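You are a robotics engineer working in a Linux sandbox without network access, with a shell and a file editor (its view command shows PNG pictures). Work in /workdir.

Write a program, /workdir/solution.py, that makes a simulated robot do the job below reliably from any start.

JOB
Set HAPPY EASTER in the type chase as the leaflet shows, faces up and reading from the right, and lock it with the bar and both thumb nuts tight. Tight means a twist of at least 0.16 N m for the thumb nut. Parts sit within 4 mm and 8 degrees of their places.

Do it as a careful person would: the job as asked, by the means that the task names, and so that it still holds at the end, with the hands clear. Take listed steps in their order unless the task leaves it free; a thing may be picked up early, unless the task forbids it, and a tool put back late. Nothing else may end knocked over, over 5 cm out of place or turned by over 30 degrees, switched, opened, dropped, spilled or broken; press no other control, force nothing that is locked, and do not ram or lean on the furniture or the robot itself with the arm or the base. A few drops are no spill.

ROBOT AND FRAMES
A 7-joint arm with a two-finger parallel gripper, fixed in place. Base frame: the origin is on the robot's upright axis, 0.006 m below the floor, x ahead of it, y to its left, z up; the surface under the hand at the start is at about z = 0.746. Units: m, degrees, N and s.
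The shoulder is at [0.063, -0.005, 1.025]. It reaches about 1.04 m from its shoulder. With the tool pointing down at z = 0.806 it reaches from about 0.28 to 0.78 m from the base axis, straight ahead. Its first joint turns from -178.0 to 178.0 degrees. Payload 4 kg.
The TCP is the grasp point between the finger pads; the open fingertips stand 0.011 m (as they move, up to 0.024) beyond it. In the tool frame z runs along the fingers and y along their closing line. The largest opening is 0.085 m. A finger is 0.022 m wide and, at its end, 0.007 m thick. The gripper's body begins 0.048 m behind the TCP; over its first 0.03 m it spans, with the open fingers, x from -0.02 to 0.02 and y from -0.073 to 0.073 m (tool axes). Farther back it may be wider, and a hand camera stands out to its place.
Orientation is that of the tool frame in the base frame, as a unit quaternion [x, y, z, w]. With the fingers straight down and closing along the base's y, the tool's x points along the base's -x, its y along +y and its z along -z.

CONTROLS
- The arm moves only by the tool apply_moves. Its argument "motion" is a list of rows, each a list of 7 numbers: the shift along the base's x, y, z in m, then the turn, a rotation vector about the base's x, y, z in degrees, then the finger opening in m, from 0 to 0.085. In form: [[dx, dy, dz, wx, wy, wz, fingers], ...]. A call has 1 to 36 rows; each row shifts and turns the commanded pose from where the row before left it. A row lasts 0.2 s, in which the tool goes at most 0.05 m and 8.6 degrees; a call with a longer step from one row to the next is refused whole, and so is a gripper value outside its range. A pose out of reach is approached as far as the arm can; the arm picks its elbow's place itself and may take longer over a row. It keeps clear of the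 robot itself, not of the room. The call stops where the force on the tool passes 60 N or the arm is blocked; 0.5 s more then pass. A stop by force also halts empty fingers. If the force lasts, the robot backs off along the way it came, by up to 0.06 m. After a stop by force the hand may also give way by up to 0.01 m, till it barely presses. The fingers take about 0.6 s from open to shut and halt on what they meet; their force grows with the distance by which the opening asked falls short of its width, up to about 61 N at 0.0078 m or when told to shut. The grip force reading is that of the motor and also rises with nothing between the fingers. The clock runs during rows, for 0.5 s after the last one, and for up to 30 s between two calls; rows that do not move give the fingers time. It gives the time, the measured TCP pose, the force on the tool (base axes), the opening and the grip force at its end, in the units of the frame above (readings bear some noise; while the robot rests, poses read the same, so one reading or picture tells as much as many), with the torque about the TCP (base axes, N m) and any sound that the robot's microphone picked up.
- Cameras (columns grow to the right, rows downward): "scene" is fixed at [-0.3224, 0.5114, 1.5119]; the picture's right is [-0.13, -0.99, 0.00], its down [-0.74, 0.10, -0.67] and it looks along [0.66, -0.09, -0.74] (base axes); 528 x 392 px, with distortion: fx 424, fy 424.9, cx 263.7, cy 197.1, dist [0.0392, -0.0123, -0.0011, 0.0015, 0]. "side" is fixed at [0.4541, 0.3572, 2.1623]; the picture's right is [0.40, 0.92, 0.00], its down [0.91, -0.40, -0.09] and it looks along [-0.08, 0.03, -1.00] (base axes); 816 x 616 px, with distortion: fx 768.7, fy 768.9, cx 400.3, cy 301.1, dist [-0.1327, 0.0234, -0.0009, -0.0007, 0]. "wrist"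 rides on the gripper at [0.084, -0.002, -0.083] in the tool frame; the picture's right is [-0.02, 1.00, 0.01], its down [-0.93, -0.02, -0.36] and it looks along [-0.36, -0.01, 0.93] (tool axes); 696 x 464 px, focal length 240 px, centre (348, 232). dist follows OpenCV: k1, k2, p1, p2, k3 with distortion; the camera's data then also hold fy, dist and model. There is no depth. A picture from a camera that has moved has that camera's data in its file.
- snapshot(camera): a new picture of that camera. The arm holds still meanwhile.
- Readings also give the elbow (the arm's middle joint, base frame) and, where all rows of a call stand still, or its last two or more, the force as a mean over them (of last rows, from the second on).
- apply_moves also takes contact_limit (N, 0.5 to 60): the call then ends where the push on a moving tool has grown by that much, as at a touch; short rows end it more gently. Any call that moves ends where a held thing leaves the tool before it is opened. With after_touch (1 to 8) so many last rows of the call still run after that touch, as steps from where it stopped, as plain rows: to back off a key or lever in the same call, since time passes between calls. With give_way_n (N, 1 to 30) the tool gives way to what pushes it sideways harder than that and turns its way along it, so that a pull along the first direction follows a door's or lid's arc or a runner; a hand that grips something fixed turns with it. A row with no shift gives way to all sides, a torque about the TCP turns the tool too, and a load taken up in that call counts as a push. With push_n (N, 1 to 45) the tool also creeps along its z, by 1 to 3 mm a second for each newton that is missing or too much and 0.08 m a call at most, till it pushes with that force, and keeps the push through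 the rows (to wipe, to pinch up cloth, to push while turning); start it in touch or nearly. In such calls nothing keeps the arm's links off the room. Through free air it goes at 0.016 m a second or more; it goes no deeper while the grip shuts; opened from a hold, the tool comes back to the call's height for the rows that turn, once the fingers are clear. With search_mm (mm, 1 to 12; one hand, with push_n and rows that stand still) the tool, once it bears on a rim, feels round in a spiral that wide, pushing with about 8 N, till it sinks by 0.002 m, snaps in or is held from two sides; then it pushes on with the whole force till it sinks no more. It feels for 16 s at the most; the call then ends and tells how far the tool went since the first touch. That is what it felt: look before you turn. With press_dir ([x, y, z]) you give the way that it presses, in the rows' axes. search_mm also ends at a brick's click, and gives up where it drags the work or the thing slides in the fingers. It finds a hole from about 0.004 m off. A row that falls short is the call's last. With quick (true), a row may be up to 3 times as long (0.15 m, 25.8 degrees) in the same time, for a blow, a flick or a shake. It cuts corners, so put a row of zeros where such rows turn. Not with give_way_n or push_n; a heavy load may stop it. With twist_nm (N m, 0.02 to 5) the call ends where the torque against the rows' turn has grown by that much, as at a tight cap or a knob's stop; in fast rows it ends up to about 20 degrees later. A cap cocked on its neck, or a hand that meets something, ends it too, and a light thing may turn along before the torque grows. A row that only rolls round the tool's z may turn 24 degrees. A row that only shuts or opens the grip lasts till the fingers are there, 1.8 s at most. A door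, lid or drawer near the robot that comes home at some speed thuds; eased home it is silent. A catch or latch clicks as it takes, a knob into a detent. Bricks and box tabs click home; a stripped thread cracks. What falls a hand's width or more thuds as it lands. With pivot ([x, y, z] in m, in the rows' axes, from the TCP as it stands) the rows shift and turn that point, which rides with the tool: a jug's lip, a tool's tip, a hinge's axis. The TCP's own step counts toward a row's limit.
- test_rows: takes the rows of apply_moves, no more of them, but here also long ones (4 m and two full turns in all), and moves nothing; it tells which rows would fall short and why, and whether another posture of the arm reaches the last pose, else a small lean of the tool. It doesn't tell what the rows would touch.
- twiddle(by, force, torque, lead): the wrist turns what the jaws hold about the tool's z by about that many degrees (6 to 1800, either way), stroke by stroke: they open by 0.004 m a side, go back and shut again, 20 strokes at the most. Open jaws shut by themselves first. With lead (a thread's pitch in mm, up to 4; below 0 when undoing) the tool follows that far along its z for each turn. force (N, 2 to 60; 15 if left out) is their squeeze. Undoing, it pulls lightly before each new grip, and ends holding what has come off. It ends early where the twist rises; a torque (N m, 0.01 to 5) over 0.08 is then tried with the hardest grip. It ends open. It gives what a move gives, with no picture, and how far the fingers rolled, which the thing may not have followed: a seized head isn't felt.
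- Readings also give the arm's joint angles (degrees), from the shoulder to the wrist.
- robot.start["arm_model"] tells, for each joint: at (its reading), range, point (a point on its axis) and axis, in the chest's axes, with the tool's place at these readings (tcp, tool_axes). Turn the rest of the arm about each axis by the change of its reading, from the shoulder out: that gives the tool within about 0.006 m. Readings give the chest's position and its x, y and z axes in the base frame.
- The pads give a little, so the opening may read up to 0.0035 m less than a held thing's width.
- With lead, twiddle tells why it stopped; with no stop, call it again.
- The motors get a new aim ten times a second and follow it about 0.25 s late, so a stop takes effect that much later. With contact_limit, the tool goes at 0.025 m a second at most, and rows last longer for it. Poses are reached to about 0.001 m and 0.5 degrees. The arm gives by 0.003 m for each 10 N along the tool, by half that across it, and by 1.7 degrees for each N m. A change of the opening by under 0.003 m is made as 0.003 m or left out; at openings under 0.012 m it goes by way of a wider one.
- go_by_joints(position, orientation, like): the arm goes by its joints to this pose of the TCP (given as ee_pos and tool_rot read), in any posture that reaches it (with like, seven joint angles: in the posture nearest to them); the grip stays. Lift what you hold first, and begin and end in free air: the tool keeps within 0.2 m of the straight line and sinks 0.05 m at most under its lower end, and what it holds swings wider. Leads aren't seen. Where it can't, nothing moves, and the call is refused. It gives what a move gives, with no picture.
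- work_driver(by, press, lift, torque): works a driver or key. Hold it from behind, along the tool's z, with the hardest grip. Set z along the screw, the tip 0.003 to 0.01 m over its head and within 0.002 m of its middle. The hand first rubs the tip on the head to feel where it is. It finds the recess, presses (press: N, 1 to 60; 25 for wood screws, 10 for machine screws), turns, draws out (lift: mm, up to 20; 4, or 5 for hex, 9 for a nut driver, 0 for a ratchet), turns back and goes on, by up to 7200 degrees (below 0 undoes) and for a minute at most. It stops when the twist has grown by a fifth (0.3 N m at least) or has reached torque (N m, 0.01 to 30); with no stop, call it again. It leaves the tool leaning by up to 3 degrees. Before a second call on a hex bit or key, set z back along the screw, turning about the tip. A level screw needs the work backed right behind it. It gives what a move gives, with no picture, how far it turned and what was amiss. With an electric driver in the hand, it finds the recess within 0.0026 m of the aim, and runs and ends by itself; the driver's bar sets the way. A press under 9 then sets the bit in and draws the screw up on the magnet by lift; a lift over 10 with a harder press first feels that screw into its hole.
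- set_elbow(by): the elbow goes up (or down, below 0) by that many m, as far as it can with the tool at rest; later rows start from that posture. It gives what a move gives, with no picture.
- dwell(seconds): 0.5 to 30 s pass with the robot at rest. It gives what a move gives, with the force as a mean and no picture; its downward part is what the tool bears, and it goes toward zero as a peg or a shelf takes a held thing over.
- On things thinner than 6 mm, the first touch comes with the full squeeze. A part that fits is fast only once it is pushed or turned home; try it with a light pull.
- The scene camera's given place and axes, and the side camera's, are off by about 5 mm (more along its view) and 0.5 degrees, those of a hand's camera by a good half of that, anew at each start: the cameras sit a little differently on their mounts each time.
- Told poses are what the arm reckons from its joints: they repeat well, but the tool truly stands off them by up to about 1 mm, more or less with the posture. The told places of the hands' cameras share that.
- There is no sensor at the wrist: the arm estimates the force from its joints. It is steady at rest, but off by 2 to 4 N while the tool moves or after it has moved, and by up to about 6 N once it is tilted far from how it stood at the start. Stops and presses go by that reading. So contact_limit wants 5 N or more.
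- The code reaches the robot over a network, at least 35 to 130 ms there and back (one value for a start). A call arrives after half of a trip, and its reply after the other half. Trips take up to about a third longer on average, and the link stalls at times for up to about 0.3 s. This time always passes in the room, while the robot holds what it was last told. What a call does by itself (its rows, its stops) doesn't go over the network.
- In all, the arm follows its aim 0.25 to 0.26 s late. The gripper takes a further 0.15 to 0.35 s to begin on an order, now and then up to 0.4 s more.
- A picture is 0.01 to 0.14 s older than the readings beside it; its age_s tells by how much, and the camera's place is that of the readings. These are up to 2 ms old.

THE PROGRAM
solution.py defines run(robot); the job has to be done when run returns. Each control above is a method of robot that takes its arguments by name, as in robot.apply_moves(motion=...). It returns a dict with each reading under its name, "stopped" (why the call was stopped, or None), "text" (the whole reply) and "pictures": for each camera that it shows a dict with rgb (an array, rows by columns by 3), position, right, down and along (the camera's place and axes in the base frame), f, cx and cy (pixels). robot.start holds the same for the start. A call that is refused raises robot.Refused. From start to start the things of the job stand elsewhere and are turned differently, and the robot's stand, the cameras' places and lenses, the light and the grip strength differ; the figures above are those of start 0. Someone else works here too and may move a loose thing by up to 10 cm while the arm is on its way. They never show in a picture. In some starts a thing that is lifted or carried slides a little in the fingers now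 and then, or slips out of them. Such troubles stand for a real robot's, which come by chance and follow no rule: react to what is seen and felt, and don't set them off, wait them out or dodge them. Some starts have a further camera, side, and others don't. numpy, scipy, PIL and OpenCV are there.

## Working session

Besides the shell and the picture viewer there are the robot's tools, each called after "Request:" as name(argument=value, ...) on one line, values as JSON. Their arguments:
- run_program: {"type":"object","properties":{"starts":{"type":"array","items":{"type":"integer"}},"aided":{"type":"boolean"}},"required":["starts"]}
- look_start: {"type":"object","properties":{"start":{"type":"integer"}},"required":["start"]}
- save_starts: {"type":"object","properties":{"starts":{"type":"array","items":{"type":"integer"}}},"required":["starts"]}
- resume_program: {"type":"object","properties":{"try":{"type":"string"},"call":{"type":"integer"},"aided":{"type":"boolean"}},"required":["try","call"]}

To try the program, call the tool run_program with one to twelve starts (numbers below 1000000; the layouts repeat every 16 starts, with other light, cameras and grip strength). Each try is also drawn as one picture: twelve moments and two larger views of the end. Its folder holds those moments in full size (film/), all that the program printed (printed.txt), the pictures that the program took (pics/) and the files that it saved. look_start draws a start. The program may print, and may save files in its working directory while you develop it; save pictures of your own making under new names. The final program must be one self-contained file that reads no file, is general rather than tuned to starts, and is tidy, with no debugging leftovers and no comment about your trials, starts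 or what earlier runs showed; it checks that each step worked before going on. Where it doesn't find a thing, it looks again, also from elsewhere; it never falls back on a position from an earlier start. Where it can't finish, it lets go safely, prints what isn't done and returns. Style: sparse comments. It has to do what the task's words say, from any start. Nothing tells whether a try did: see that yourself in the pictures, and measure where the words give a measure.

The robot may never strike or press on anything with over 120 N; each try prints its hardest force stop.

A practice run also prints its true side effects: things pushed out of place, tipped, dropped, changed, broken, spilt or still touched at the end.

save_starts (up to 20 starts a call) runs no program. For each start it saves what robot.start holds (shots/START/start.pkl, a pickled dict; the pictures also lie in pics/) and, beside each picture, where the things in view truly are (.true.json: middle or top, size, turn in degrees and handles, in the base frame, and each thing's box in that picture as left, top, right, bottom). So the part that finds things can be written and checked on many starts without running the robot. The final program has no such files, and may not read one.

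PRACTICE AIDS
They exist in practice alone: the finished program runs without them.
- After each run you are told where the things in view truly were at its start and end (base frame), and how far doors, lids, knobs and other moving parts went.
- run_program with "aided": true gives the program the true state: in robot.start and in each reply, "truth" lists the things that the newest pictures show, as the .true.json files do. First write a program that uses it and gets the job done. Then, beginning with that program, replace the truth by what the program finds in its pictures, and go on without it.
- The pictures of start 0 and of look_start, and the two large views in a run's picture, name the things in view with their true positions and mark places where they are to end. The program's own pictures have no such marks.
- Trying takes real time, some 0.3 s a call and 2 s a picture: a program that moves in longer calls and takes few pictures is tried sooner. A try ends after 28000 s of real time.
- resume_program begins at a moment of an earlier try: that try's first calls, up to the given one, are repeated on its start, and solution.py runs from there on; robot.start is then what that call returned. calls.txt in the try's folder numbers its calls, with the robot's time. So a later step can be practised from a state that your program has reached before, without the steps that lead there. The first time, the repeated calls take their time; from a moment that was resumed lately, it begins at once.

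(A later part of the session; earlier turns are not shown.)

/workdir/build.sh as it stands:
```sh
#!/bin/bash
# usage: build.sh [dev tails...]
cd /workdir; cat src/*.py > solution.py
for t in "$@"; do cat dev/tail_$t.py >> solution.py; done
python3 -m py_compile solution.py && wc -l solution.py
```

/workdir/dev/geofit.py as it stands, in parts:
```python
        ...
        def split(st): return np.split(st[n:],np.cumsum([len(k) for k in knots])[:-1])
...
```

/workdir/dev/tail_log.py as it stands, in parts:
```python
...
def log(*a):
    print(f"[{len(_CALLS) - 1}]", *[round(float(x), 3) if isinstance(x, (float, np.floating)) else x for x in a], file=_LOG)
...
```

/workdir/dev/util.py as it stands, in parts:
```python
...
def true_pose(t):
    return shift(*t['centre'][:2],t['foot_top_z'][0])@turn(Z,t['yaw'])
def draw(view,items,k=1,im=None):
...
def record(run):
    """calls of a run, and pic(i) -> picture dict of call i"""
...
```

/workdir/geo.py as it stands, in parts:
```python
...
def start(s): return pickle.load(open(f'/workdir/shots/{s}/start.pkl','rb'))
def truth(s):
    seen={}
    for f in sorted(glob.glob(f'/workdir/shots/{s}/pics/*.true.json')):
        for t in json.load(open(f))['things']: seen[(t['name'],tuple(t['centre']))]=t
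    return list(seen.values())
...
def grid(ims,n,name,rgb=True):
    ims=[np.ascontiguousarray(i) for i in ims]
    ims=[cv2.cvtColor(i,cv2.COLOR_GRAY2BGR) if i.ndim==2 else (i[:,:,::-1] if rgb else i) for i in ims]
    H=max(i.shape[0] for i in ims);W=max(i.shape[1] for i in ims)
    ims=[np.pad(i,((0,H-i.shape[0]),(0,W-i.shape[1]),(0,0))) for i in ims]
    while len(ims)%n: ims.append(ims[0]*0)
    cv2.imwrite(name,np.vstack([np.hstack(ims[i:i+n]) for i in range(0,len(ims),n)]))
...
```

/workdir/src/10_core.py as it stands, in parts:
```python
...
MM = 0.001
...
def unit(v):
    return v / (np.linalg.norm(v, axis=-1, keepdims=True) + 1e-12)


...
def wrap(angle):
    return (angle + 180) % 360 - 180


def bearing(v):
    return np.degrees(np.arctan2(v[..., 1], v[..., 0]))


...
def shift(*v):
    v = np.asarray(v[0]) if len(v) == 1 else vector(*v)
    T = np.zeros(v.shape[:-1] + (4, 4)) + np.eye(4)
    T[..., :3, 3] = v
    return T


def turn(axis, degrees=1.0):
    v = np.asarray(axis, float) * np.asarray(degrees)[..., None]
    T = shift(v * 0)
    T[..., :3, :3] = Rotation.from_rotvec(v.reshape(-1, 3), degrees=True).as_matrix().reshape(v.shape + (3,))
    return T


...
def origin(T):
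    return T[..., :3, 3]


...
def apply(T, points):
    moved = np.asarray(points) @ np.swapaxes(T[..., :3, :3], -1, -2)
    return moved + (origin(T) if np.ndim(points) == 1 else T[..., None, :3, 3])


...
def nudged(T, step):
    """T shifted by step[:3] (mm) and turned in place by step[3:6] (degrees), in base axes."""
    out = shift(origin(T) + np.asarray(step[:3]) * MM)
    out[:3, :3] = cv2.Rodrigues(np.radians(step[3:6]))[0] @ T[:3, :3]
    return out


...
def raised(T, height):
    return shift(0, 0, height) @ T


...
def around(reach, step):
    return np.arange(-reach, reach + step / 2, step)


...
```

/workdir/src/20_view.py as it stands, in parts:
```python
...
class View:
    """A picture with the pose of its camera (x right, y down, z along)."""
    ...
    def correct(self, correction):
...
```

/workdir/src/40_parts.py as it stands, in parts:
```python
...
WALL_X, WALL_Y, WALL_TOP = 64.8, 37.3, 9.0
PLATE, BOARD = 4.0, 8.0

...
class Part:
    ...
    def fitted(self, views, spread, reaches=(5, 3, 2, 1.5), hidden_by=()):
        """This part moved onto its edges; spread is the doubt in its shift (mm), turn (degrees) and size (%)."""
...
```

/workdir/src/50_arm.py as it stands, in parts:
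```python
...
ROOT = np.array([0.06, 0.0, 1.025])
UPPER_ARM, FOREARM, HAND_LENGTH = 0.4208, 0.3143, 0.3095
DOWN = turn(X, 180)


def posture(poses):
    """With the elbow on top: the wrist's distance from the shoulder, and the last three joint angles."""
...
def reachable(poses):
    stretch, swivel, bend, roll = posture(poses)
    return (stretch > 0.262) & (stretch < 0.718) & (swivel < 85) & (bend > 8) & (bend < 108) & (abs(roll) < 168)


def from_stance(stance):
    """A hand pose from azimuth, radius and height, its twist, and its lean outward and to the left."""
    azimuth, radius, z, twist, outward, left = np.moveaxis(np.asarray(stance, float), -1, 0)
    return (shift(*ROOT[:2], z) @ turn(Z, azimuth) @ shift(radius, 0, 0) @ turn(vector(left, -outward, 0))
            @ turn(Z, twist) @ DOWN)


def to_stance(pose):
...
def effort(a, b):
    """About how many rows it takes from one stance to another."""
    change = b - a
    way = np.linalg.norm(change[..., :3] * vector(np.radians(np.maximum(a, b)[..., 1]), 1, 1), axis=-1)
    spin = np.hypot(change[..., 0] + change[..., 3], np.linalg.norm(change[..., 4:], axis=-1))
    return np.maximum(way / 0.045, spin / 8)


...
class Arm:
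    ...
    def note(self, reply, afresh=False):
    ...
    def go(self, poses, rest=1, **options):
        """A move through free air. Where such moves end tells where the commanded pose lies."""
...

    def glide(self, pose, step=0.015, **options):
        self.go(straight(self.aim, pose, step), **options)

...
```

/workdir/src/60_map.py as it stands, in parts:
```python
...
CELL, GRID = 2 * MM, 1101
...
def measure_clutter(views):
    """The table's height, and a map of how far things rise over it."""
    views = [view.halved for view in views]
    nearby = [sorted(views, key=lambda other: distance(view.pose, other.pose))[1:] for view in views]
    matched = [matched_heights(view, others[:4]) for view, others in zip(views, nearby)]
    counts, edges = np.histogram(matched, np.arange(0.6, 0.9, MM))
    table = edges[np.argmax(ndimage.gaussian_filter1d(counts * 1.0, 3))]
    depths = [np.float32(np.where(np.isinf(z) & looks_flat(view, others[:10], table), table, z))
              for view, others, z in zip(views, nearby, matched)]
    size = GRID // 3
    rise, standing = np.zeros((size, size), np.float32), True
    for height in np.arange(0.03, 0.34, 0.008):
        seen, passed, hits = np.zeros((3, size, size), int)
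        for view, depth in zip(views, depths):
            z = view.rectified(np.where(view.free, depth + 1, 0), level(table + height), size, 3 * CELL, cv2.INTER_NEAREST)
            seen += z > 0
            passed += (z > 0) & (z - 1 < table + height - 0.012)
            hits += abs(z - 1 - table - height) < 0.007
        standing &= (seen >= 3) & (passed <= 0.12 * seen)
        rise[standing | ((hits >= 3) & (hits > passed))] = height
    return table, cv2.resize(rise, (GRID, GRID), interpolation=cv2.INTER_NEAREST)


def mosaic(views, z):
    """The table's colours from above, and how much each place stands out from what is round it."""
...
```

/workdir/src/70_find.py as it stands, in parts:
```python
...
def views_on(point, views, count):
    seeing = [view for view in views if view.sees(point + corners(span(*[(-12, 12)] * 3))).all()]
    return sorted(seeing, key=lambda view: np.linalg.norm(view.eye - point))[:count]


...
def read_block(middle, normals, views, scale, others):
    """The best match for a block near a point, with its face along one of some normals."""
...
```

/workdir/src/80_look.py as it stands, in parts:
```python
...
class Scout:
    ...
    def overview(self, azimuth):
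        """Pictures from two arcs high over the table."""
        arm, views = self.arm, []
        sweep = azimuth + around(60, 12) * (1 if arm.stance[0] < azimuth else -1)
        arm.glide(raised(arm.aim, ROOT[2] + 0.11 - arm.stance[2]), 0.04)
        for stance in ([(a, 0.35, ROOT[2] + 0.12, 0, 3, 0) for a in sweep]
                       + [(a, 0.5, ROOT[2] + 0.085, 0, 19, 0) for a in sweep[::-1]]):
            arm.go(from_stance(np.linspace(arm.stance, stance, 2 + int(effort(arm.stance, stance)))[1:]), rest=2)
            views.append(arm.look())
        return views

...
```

```bash
cd /workdir && cat > /tmp/a.py <<'E'
from dev.util import *
np.set_printoptions(precision=2)
for s in list(range(33))+[48,1000,999999]:
    st=start(s); p=st['pictures']['scene']
    aim = np.array(p["position"]) + np.array(p["along"]) * (.75 - p["position"][2]) / p["along"][2]
    az=[bearing(np.array(t['centre'])-ROOT) for t in truth(s) if 'block' in t['name'] or 'bar' in t['name']]
    print(s,np.int32(st['joint angles']),np.array(p['position']),'az %.0f  %.0f..%.0f'%(bearing(aim-ROOT),min(az),max(az)))
E
python3 /tmp/a.py 2>&1
```

```text
0 [ 27  25 -12  86   5  69 138] [-0.32  0.51  1.51] az 55  13..93
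1 [ 24  13 -17  91   4  76 137] [-0.39  0.65  1.48] az 63  12..97
2 [  20   28   39   80  -17   77 -160] [0.27 0.59 1.65] az 13  -50..53
3 [ 59  16  -3  83   1  80 117] [-0.37  0.66  1.51] az 61  4..97
4 [ 75  28   2  78  -1  72 107] [ 0.39 -0.45  1.44] az 49  -1..87
5 [-24  37 -54  82  30  75 147] [-0.06  0.64  1.37] az 10  -30..54
6 [ 57  11  -1  89   0  78 121] [-0.42  0.42  1.48] az 58  14..96
7 [-33  44 -66  81  40  80 146] [0.   0.53 1.63] az 23  -28..60
8 [121 -47  79  95  47  93 137] [-0.1   0.85  1.65] az 2  -53..58
9 [83 19 -2 85  0 75 94] [ 0.43 -0.29  1.52] az 56  16..96
10 [ 28  33 -11  70   6  76 140] [0.08 0.6  1.55] az 4  -41..50
11 [ 14  23 -27  80  10  78 137] [0.21 0.87 1.43] az 10  -46..56
12 [ 48  15   0  84   0  80 130] [ 0.01 -0.63  1.51] az -5  -62..45
13 [ 66  17   0  83   0  80 113] [ 0.39 -0.43  1.52] az 48  1..94
14 [ 50  17   1  79   0  82 131] [-0.39  0.75  1.42] az 63  15..100
15 [ 76  18  -3  82   1  78 100] [ 0.42 -0.42  1.48] az 50  5..95
16 [ 54  14   0  89   0  75 126] [-0.35  0.5   1.48] az 54  13..93
17 [81 16 -2 87  0 76 96] [ 0.39 -0.27  1.5 ] az 59  12..97
18 [ 42  16  -3  92   1  70 134] [0.66 0.71 1.46] az 22  -50..53
19 [  9  29 -27  79  13  74 142] [-0.63  0.66  1.78] az 56  4..97
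20 [93 21 -1 79  0 79 85] [0.97 0.42 1.57] az 57  -1..87
21 [-26  36 -53  81  29  76 151] [0.   0.6  1.48] az 11  -30..54
22 [ 77  14   0  89   0  76 102] [ 0.31 -0.26  1.58] az 56  14..96
23 [ -12   27   32   76  -14   80 -135] [ 0.09 -0.46  1.56] az 24  -28..60
24 [-33  24 -64  90  22  79 146] [0.02 0.47 1.55] az 14  -53..58
25 [-22  35 -54  78  28  80 148] [-0.35  0.64  1.91] az 49  16..96
26 [ -12   26   32   71  -14   86 -136] [0.08 0.74 1.38] az -11  -41..50
27 [128 -36  84  91  36  91 136] [0.17 0.79 1.52] az 15  -46..56
28 [-14  27 -50  83  21  79 142] [-0.13 -0.5   1.5 ] az -10  -62..45
29 [ 70  17   0  82   0  79 109] [-0.45  0.51  1.43] az 62  1..94
30 [ 48  25  -6  84   2  70 124] [-0.51  0.43  1.39] az 60  15..100
31 [ 68  15   0  83   0  81 111] [-0.38  0.44  1.46] az 45  5..95
32 [-35  30 -64  83  26  83 151] [-0.22  0.49  1.61] az 55  13..93
48 [ 55  16   0  89   0  73 125] [ 0.52 -0.16  1.58] az 59  13..93
1000 [ -29   27   16   79   -7   73 -134] [0.1  0.43 1.63] az 9  -53..58
999999 [ 59  25   1  80   0  73 121] [ 0.48 -0.34  1.56] az 44  5..95
```

View /workdir/runs/014_start19/film.png

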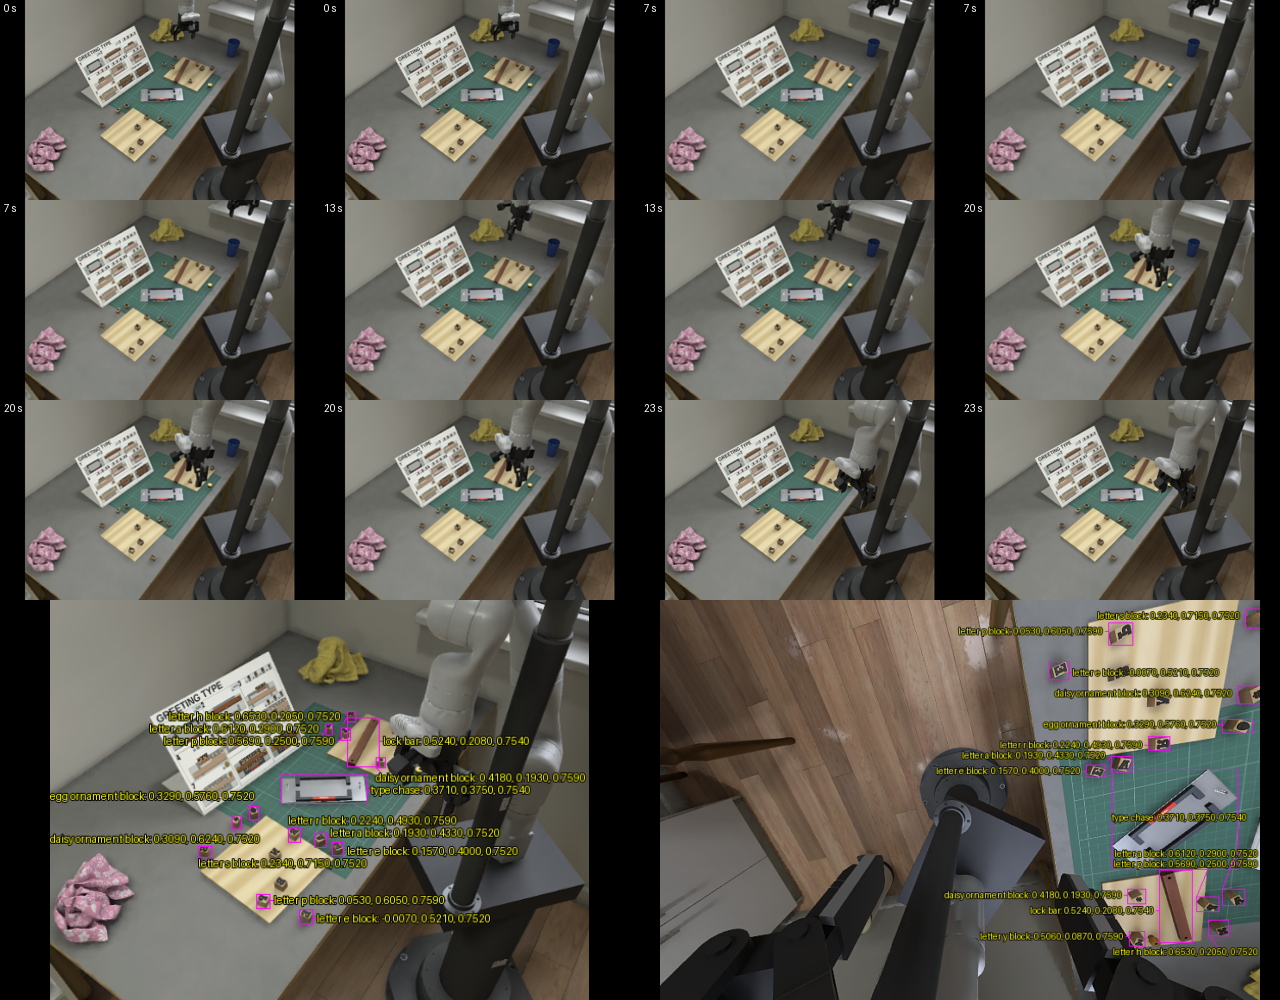

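```bash
cd /workdir && cat > /tmp/a.py <<'E'
from dev.util import *
np.set_printoptions(precision=2)
for r in ['015_start25','014_start24','008_start2']:
    C,pic=record(r); last=None; print(r)
    for i in range(45 if r[:3]!='008' else 0,len(C),2 if r[:3]!='008' else 7):
        c=C[i][2]
        if 'ee_pos' not in c: continue
        H=shift(c['ee_pos']); H[:3,:3]=Rotation.from_quat(c['tool_rot']).as_matrix()
        w=origin(H)-HAND_LENGTH*H[:3,2]-ROOT; e=np.array(c['elbow'])-ROOT; side=unit(np.cross(Z,w)); up=np.cross(unit(w),side)
        print(i,np.int32(to_stance(H)*[1,100,100,1,1,1]),np.int32(np.array(posture(H))[1:]),np.int32(c['joint angles']),'swivel %.0f'%np.degrees(np.arctan2(e@side,e@up)))
C,pic=record('014_start19')
ims=[pic(i)['rgb'] for i in (18,22)]
grid(ims,2,'v/a.jpg')
E
python3 /tmp/a.py 2>&1
```

```text
015_start25
45 [-11  50 110   0  18   0] [ 0 64  0] [-34  14 -31  83  10  65  -8] swivel -11
47 [40 43 83 24  0  0] [ 0 41 24] [ 13  40 -41 104  35  48  -7] swivel -27
49 [ 41  50  84  68 -14  -2] [ 1 73 66] [ 19  58 -50  71  38  83  40] swivel -43
51 [ 39  53  83 145   0   0] [  0  52 144] [  7  61 -65  84  57  72 104] swivel -55
53 [ 46  53  84 138  15   0] [  1  28 140] [  8  54 -66 101  68  54  84] swivel -51
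55 [ 53  43  85  10 -14   1] [ 1 65 12] [ 28  47 -42  88  27  71 -13] swivel -32
57 [ 59  51  83 -70   0   0] [  0  50 -70] [ 47  43 -20  88  18  52 -84] swivel -16
59 [  49   53   82 -135  -14    0] [   0   75 -134] [  48   53   -1   65    1   75 -135] swivel -3
61 [  49   55   83 -134    0    0] [   0   55 -134] [  48   45   -1   79    1   55 -135] swivel -3
63 [ 25  63  82 -65   0   0] [  0  66 -65] [ 19  56 -12  58  11  66 -72] swivel -13
65 [ 19  55  81 -59   0   0] [  0  51 -59] [ 11  47 -14  81  12  52 -69] swivel -12
67 [74 68 79  0  0  0] [ 0 72  0] [ 64  69 -34  41  33  75 -13] swivel -35
69 [82 69 81 -8  0  0] [ 0 77 -8] [ 75  70 -33  33  31  80 -18] swivel -34
71 [79 67 79  0  0  0] [ 0 70  0] [ 68  67 -34  45  32  74 -13] swivel -34
73 [71 69 81  8  0  0] [ 0 78  8] [ 63  70 -35  32  33  81  -1] swivel -36
014_start24
45 [-45  49 110   0  18   0] [ 0 64  0] [-61  13 -20  83   6  65  -4] swivel -7
47 [-7 44 82 24  0  0] [ 0 41 24] [-28  38 -30 103  26  45   1] swivel -20
49 [-10  50  84  72 -14  -3] [ 2 73 69] [-27  54 -39  72  31  79  48] swivel -33
51 [ -8  55  82 145   0   0] [  0  54 145] [-35  59 -57  79  50  68 110] swivel -48
53 [ -5  54  84 142  14   1] [  4  30 147] [-40  51 -59  97  60  49  95] swivel -45
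55 [  5  42  85  11 -14   0] [ 0 64 12] [-14  43 -33  90  21  67  -7] swivel -24
57 [ 13  51  82 -71   0   0] [  0  49 -71] [  6  42 -11  88   9  50 -79] swivel -9
59 [  14   53   81 -146  -14    3] [   2   74 -144] [  15   53    7   66   -8   75 -140] swivel 4
61 [   7   52   82 -140    0    0] [   0   50 -140] [  18   42   19   88  -16   51 -126] swivel 12
63 [  40   68   82 -126    0    0] [   0   76 -126] [  43   64   10   39  -10   76 -122] swivel 7
65 [  31   71   83 -147   33    1] [   6   14 -140] [  34   48    6   84  -24   15 -126] swivel 3
67 [  54   41   82 -156    0    0] [   0   38 -156] [  66   31   17  110  -14   39 -142] swivel 8
69 [  40   41   81 -142    0    0] [   0   36 -142] [  51   34   16  110  -14   37 -127] swivel 8
008_start2
0 [  -3   48  101 -176    0    0] [   0   75 -176] [  20   28   39   80  -17   77 -160] swivel 20
7 [  0  45  82   0 -15   0] [ 0 65  0] [ -9  46 -17  84  12  67 -10] swivel -14
21 [-35  54  79 -39   0   0] [  0  48 -39] [-35  47   0  84   0  48 -38] swivel -1
42 [-36  33  77 -31   0   0] [  0  20 -31] [-37  32   0 127   1  20 -32] swivel -2
56 [  3  38  78 -50   0   0] [  0  26 -51] [  0  34  -4 118   6  27 -56] swivel -4
63 [-22  57  79 -21   0   0] [  0  52 -21] [-25  50  -6  76   6  53 -25] swivel -6
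77 [  2  39  78 -49   0   0] [  0  28 -48] [ -1  35  -4 115   4  29 -53] swivel -4
84 [22 49 80 40  0  0] [ 0 44 40] [  2  46 -32  93  30  49  15] swivel -25
91 [  0  40  82 -46   0   0] [  0  36 -46] [ -4  31  -5 111   4  36 -50] swivel -4
98 [  0  40  78 -46   0   0] [  0  29 -45] [ -3  36  -4 113   4  29 -50] swivel -4
105 [-44  49  83  34   0   0] [ 0 48 34] [-55  39 -17  92  14  49  22] swivel -12
112 [-43  49  82  33   0   0] [ 0 47 34] [-54  40 -16  93  14  48  22] swivel -12
```

View /workdir/v/a.jpg

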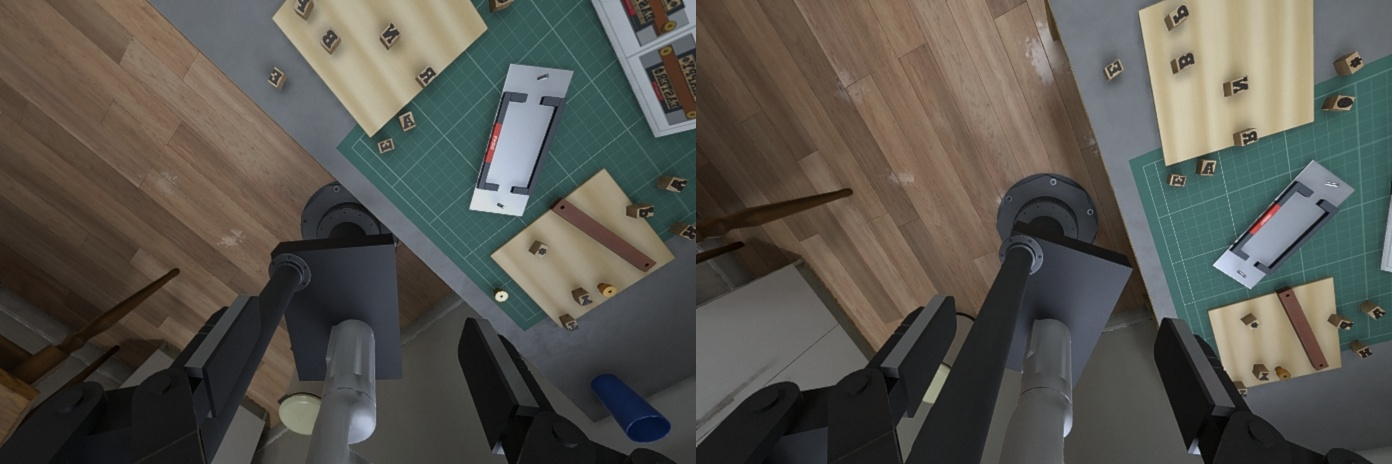

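```bash
cd /workdir && python3 - <<'E'
import re
p='src/50_arm.py'; s=open(p).read()
s=s.replace('''DOWN = turn(X, 180)
''','''LEFTMOST = 103  # farther left, the forearm meets the mast on the robot's stand
DOWN = turn(X, 180)
''')
s=s.replace('''    return (stretch > 0.262) & (stretch < 0.718) & (swivel < 85) & (bend > 8) & (bend < 108) & (abs(roll) < 168)
''','''    return ((stretch > 0.262) & (stretch < 0.718) & (swivel < 85) & (bend > 8) & (bend < 108) & (abs(roll) < 168)
            & (bearing(apply(poses, -HAND_LENGTH * Z) - ROOT) < LEFTMOST))
''')
s=s.replace('''    def glide(self''','''    def square_up(self, stance):
        """Go to a stance high in the air, with the elbow on top."""
        pose = from_stance(stance)
        try:
            self.note(self.robot.go_by_joints(position=origin(pose).tolist(), like=[stance[0], 10, 0, 85, 0, 80, stance[3]],
                                              orientation=Rotation.from_matrix(pose[:3, :3]).as_quat().tolist()), afresh=True)
        except self.robot.Refused:
            self.sweep(stance)

    def sweep(self, stance):
        self.go(from_stance(np.linspace(self.stance, stance, 2 + int(effort(self.stance, stance)))[1:]), rest=2)

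    def glide(self''')
open(p,'w').write(s)
p='src/80_look.py'; s=open(p).read()
s=s.replace('''        sweep = azimuth + around(60, 12) * (1 if arm.stance[0] < azimuth else -1)
        arm.glide(raised(arm.aim, ROOT[2] + 0.11 - arm.stance[2]), 0.04)
''','''        sweep = np.linspace(azimuth - 60, min(azimuth + 60, LEFTMOST), 11)
        arm.glide(raised(arm.aim, ROOT[2] + 0.11 - arm.stance[2]), 0.04)
        arm.square_up((float(azimuth), 0.4, ROOT[2] + 0.12, 0, 3, 0))
''')
s=s.replace('''            arm.go(from_stance(np.linspace(arm.stance, stance, 2 + int(effort(arm.stance, stance)))[1:]), rest=2)
''','''            arm.sweep(stance)
''')
open(p,'w').write(s)
E
./build.sh log exp1; for r in 014_start18 014_start21 014_start24 015_start25 015_start26 015_start28 015_start31; do grep -h cal runs/$r/log.txt; done
```

```text
1102 solution.py
[62] cal 0.804 8 [-0.43  0.23 -2.14 -0.2   0.09 -0.1 ] err [-0.45  0.06] 1.056 1.002
[62] cal 0.81 8 [0.1  1.39 5.18 0.17 0.16 0.02] err [ 0.4  -0.51] 1.893 1.002
[62] cal 0.822 8 [ 1.45  2.87  2.92 -0.18  0.22  0.23] err [0.23 0.05] 2.225 1.003
[62] cal 0.867 8 [-1.29 -0.98  4.36  0.13  0.04  0.23] err [0.65 0.13] 1.748 0.999
[62] cal 0.822 8 [ 0.02  2.24 -3.09 -0.16 -0.06  0.16] err [0.38 0.05] 1.388 1.004
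[62] cal 0.904 8 [ 0.97  1.87  2.09 -0.08 -0.13  0.04] err [ 0.38 -0.13] 1.867 0.997
[62] cal 0.829 8 [-1.75  0.99  5.45 -0.01  0.04 -0.22] err [0.45 0.16] 1.694 1.006
```

Request:
run_program(starts=[16,27], aided=true)

```text
start 16: the program ran to its end; ended at 98 s after 71 calls; force stops 0; side effects: none; picture: runs/016_start16/film.png
truly, at the start (base frame, m): type chase middle [0.435, 0.503, 0.76], turned -102.0 degrees; daisy ornament block middle [0.255, 0.823, 0.758], turned -58.0 degrees; letter h block middle [0.304, 0.679, 0.766], turned 99.0 degrees; letter a block middle [0.575, 0.123, 0.766], turned 1.0 degrees; letter p block middle [0.522, 0.217, 0.766], turned 17.0 degrees; letter p block middle [0.129, 0.695, 0.766], turned 30.0 degrees; letter y block middle [0.297, 0.563, 0.766], turned -39.0 degrees; daisy ornament block middle [0.652, 0.426, 0.758], turned -43.0 degrees; letter e block middle [0.341, 0.763, 0.758], turned 29.0 degrees; letter a block middle [0.7, 0.347, 0.758], turned -66.0 degrees; letter s block middle [0.022, 0.643, 0.758], turned 115.0 degrees; letter t block middle [0.419, 0.186, 0.758], turned -70.0 degrees; letter e block middle [0.214, 0.589, 0.766], turned 31.0 degrees; letter r block middle [0.456, 0.153, 0.758], turned 32.0 degrees; egg ornament block middle [0.359, 0.72, 0.758], turned 111.0 degrees; lock bar middle [0.605, 0.324, 0.76], turned 128.0 degrees
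truly, at the end (base frame, m): type chase middle [0.435, 0.503, 0.76], turned -102.0 degrees; daisy ornament block middle [0.255, 0.823, 0.758], turned -58.0 degrees; letter h block middle [0.304, 0.679, 0.766], turned 99.0 degrees; letter a block middle [0.575, 0.123, 0.766], turned 1.0 degrees; letter p block middle [0.522, 0.217, 0.766], turned 17.0 degrees; letter p block middle [0.129, 0.695, 0.766], turned 30.0 degrees; letter y block middle [0.297, 0.563, 0.766], turned -39.0 degrees; daisy ornament block middle [0.652, 0.426, 0.758], turned -43.0 degrees; letter e block middle [0.341, 0.763, 0.758], turned 29.0 degrees; letter a block middle [0.7, 0.347, 0.758], turned -66.0 degrees; letter s block middle [0.022, 0.643, 0.758], turned 115.0 degrees; letter t block middle [0.419, 0.186, 0.758], turned -70.0 degrees; letter e block middle [0.214, 0.589, 0.766], turned 31.0 degrees; letter r block middle [0.456, 0.153, 0.758], turned 32.0 degrees; egg ornament block middle [0.359, 0.72, 0.758], turned 111.0 degrees; lock bar middle [0.605, 0.324, 0.76], turned 128.0 degrees

start 27: the program ran to its end; ended at 95 s after 67 calls; force stops 0; side effects: none; picture: runs/016_start27/film.png
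truly, at the start (base frame, m): type chase middle [0.604, 0.065, 0.751], turned 114.0 degrees; daisy ornament block middle [0.37, 0.248, 0.749], turned -78.0 degrees; letter h block middle [0.519, -0.302, 0.758], turned 112.0 degrees; letter a block middle [0.696, 0.46, 0.749], turned 144.0 degrees; letter p block middle [0.365, 0.366, 0.749], turned 37.0 degrees; letter p block middle [0.345, -0.147, 0.749], turned 108.0 degrees; letter y block middle [0.672, 0.229, 0.749], turned -6.0 degrees; daisy ornament block middle [0.354, -0.065, 0.749], turned 58.0 degrees; letter e block middle [0.372, 0.455, 0.749], turned 71.0 degrees; letter a block middle [0.345, -0.297, 0.749], turned 144.0 degrees; letter s block middle [0.569, 0.434, 0.758], turned -97.0 degrees; letter t block middle [0.515, -0.098, 0.758], turned 113.0 degrees; letter e block middle [0.432, 0.274, 0.758], turned 170.0 degrees; letter r block middle [0.575, -0.107, 0.758], turned 166.0 degrees; egg ornament block middle [0.65, 0.377, 0.749], turned 143.0 degrees; lock bar middle [0.677, -0.225, 0.749], turned 29.0 degrees
truly, at the end (base frame, m): type chase middle [0.604, 0.065, 0.751], turned 114.0 degrees; daisy ornament block middle [0.37, 0.248, 0.749], turned -78.0 degrees; letter h block middle [0.519, -0.302, 0.758], turned 112.0 degrees; letter a block middle [0.696, 0.46, 0.749], turned 144.0 degrees; letter p block middle [0.365, 0.366, 0.749], turned 37.0 degrees; letter p block middle [0.345, -0.147, 0.749], turned 108.0 degrees; letter y block middle [0.672, 0.229, 0.749], turned -6.0 degrees; daisy ornament block middle [0.354, -0.065, 0.749], turned 58.0 degrees; letter e block middle [0.372, 0.455, 0.749], turned 71.0 degrees; letter a block middle [0.345, -0.297, 0.749],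 turned 144.0 degrees; letter s block middle [0.569, 0.434, 0.758], turned -97.0 degrees; letter t block middle [0.515, -0.098, 0.758], turned 113.0 degrees; letter e block middle [0.432, 0.274, 0.758], turned 170.0 degrees; letter r block middle [0.575, -0.107, 0.758], turned 166.0 degrees; egg ornament block middle [0.65, 0.377, 0.749], turned 143.0 degrees; lock bar middle [0.677, -0.225, 0.749], turned 29.0 degrees
```

```bash
cd /workdir && cat >> dev/util.py <<'E'
SURVEYS={7:'013',18:'014',21:'014',24:'014',25:'015',26:'015',28:'015',31:'015',16:'016',27:'016'}
def hand_of(c):
    H=shift(c['ee_pos']); H[:3,:3]=Rotation.from_quat(c['tool_rot']).as_matrix(); return H
def survey(s,corrected=True):
    """overview views, calibration views, close views, (table, rise)"""
    r=f'{SURVEYS[s]}_start{s}'; C,pic=record(r)
    V=[View(pic(i),hand_of(C[i][2]),C[i][2]['width']) for i in sorted(pic.files)[2:]]
    f=f'/workdir/runs/{r}/clutter.pkl'
    if not os.path.exists(f): pickle.dump(measure_clutter(V[:22]),open(f,'wb'))
    if corrected:
        l=[l for l in open(f'/workdir/runs/{r}/log.txt') if ' cal ' in l][0]
        K=nudged(np.eye(4),np.array(l.split('[')[2].split(']')[0].split(),float))
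        for v in V: v.correct(K)
    return V[:22],V[22:30],V[30:],pickle.load(open(f,'rb'))
def plan_view(im,s,k=.62):
    ch=[t for t in truth(s) if 'chase' in t['name']][0]
    M=cv2.getRotationMatrix2D((550,550),bearing(np.array(ch['centre'])-ROOT)-90,1)
    return cv2.resize(cv2.warpAffine(im,M,(GRID,GRID))[::-1][40:500,130:970],None,fx=k,fy=k,interpolation=cv2.INTER_AREA)
E
cat > dev/clutter.py <<'E'
from dev.util import *
ims=[]
for s in map(int,sys.argv[1:]) if sys.argv[1:] else SURVEYS:
    V,_,_,(table,rise)=survey(s,False); rgb,sal=mosaic(V,table+.013)
    ch=[t for t in truth(s) if 'chase' in t['name']][0]
    print(s,round(table,4),ch['foot_top_z'][0])
    h=cv2.applyColorMap(np.uint8(rise/.34*255),cv2.COLORMAP_TURBO)[...,::-1]
    im=plan_view(np.where(rise[...,None]>0,np.uint8(h*.75+rgb*.25),np.uint8(rgb*.8)),s,.55); cv2.putText(im,str(s),(5,20),0,.7,(255,255,0),2); ims.append(im)
grid(ims,4,'v/a.jpg')
E
time python3 -m dev.clutter; grep -h cal runs/016*/log.txt
```

```text
[63] cal 0.81 8 [-0.46 -1.24  1.13 -0.01 -0.2  -0.08] err [ 0.74 -0.01] 1.932 1.002
[63] cal 0.802 8 [ 0.93  1.23 -0.8  -0.08 -0.15  0.02] err [-0.08  0.1 ] 1.57 1.006Traceback (most recent call last):
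  File "<frozen runpy>", line 203, in _run_module_as_main
  File "<frozen runpy>", line 88, in _run_code
  File "/workdir/dev/clutter.py", line 4, in <module>
    V,_,_,(table,rise)=survey(s,False); rgb,sal=mosaic(V,table+.013)
                       ~~~~~~^^^^^^^^^
  File "/workdir/dev/util.py", line 41, in survey
    V=[View(pic(i),hand_of(C[i][2]),C[i][2]['width']) for i in sorted(pic.files)[2:]]
                   ~~~~~~~^^^^^^^^^
  File "/workdir/dev/util.py", line 37, in hand_of
    H=shift(c['ee_pos']); H[:3,:3]=Rotation.from_quat(c['tool_rot']).as_matrix(); return H
            ~^^^^^^^^^^
KeyError: 'ee_pos'

real	0m0.382s
user	0m0.344s
sys	0m0.028s
```

View /workdir/v/a.jpg

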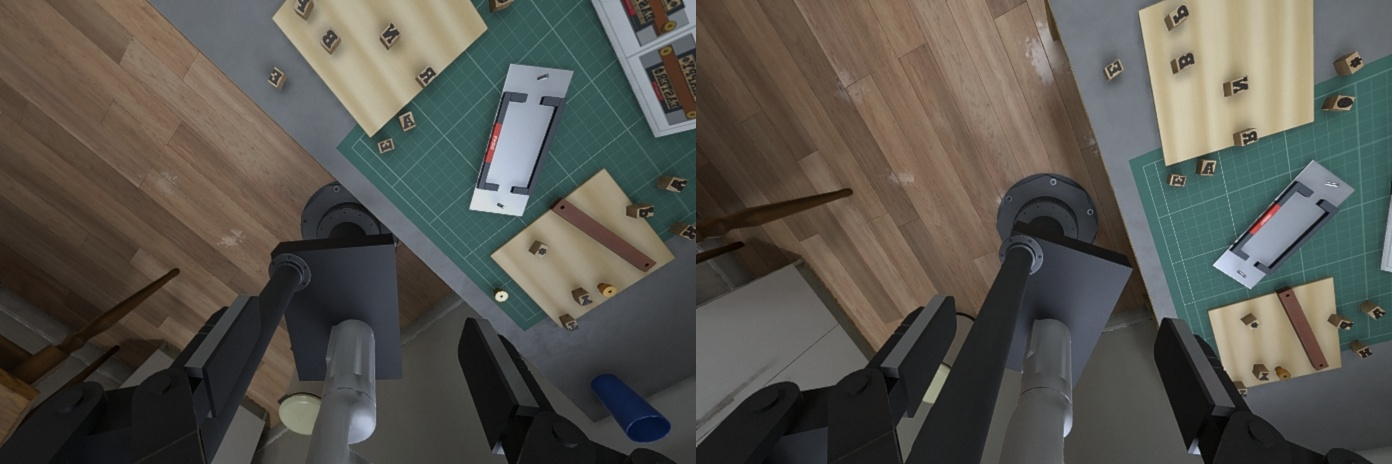

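```bash
cd /workdir && python3 - <<'E'
p='dev/util.py'; s=open(p).read()
s=s.replace("V=[View(pic(i),hand_of(C[i][2]),C[i][2]['width']) for i in sorted(pic.files)[2:]]","V=[view_at(C,pic,i) for i in sorted(pic.files)[2:]]")
s+='''def view_at(C,pic,i,K=np.eye(4)):
    c=[c[2] for c in C[:i+1] if 'ee_pos' in c[2]][-1]
    return View(pic(i),hand_of(c),c['width'],K)
'''
open(p,'w').write(s)
E
time python3 -m dev.clutter && echo ok
```

```text
7 0.726 0.73
18 0.735 0.737
21 0.746 0.735
24 0.752 0.748
25 0.755 0.74
26 0.733 0.733
28 0.75 0.745
31 0.746 0.732
16 0.756 0.746
27 0.743 0.738
ok
real	2m41.492s
user	2m41.279s
sys	0m5.785s
```

View /workdir/v/a.jpg

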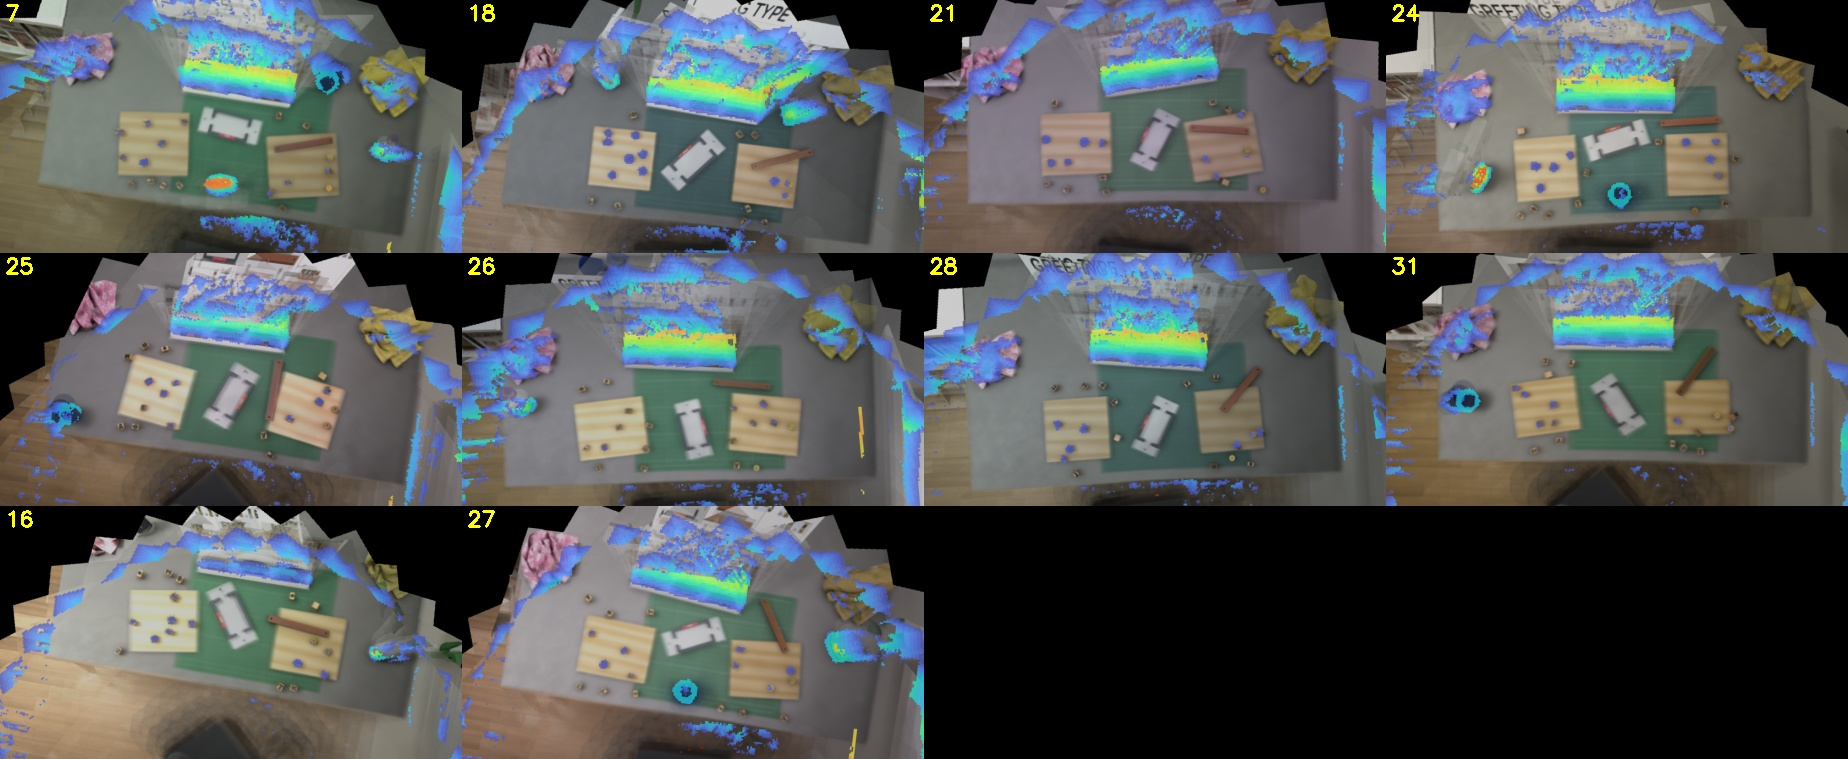

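```bash
cd /workdir && sed -i 's/standing &= (seen >= 3) & (passed <= 0.12 \* seen)/standing \&= ((seen >= 3) | (height > 0.1)) \& (passed <= 0.12 * seen)/' src/60_map.py && cat > /tmp/a.py <<'E'
from dev.util import *
np.set_printoptions(precision=2)
for s in SURVEYS:
    V,K,N,(table,rise)=survey(s); T=truth(s)
    c=[t for t in T if 'chase' in t['name']][0]; sc=c['size'][0]/.232
    t=[t for t in T if t['name']=='letter s block'][0]
    if t['tilt']>3: continue
    m=np.array(t['centre']); vs=views_on(m,N,2)
    b=read_block(m,[Z],vs,sc,[]); b2=b.fitted(vs,[1,1,1,0,0,1,3])
    ch=Part('chase',true_pose(c)@shift(0,0,.005),sc).fitted(K,[2,2,2,0,0,1],(6,4,3,2,1.5))
    print(s,b.kind,round(b.share,2),(origin(b.pose)-origin(true_pose(t)))/MM,round(wrap(bearing(b.pose[:3,0])-t['yaw']),1),b2.scale/sc,(origin(ch.pose)-origin(true_pose(c)))/MM,np.array(c['size'])/sc/MM,round(sc,3))
E
python3 /tmp/a.py
```

```text
7 S 0.86 [-0.07  0.04  0.83] -0.0 [0.99] [ 0.35 -0.03  6.31] [232.    96.58  27.29] 0.953
18 S 0.88 [-0.01 -0.49 -0.62] 179.8 [1.] [-0.46  0.04  5.28] [232.    95.59  26.88] 1.004
21 S 0.86 [0.71 0.74 0.02] -0.1 [0.99] [ 0.39 -0.53  6.08] [232.    96.14  27.17] 0.957
24 S 0.93 [ 0.28 -0.16  0.59] -0.2 [1.] [0.25 0.06 6.51] [232.    96.5   26.69] 0.974
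25 S 0.89 [-0.43  0.07 -0.38] 0.1 [1.] [0.65 0.15 5.66] [232.    96.1   27.18] 1.03
26 S 0.86 [0.24 0.34 0.9 ] -0.2 [1.] [0.32 0.1  5.7 ] [232.    96.49  27.1 ] 0.922
31 S 0.84 [0.06 0.06 0.37] -0.9 [0.99] [0.52 0.1  6.22] [232.    96.5   26.69] 0.974
16 S 0.92 [0.75 0.21 0.08] -0.9 [0.99] [ 0.69 -0.05  5.98] [232.    96.5   27.29] 1.026
27 S 0.87 [ 0.24 -0.31 -0.28] 0.8 [0.99] [ 0.05 -0.1   6.2 ] [232.    96.22  26.73] 0.935
```

```bash
cd /workdir && sed -i 's/^PLATE, BOARD = 4.0, 8.0/PLATE, BOARD = 5.9, 8.0/' src/40_parts.py && cat > /tmp/a.py <<'E'
from dev.util import *
ims=[]
for s in (21,31,25):
    V,K,N,(table,rise)=survey(s); T=truth(s)
    c=[t for t in T if 'chase' in t['name']][0]; table=c['foot_top_z'][0]
    rgb,_=mosaic(V,table+.024); _,sal=mosaic(V,table+.015)
    ims+=[plan_view(im,s,1.5)[110:510,190:1090] for im in (np.uint8(rgb),np.uint8(np.dstack([sal]*3)*255))]
grid(ims,2,'v/a.jpg')
E
python3 /tmp/a.py
```

```text
(no output)
```

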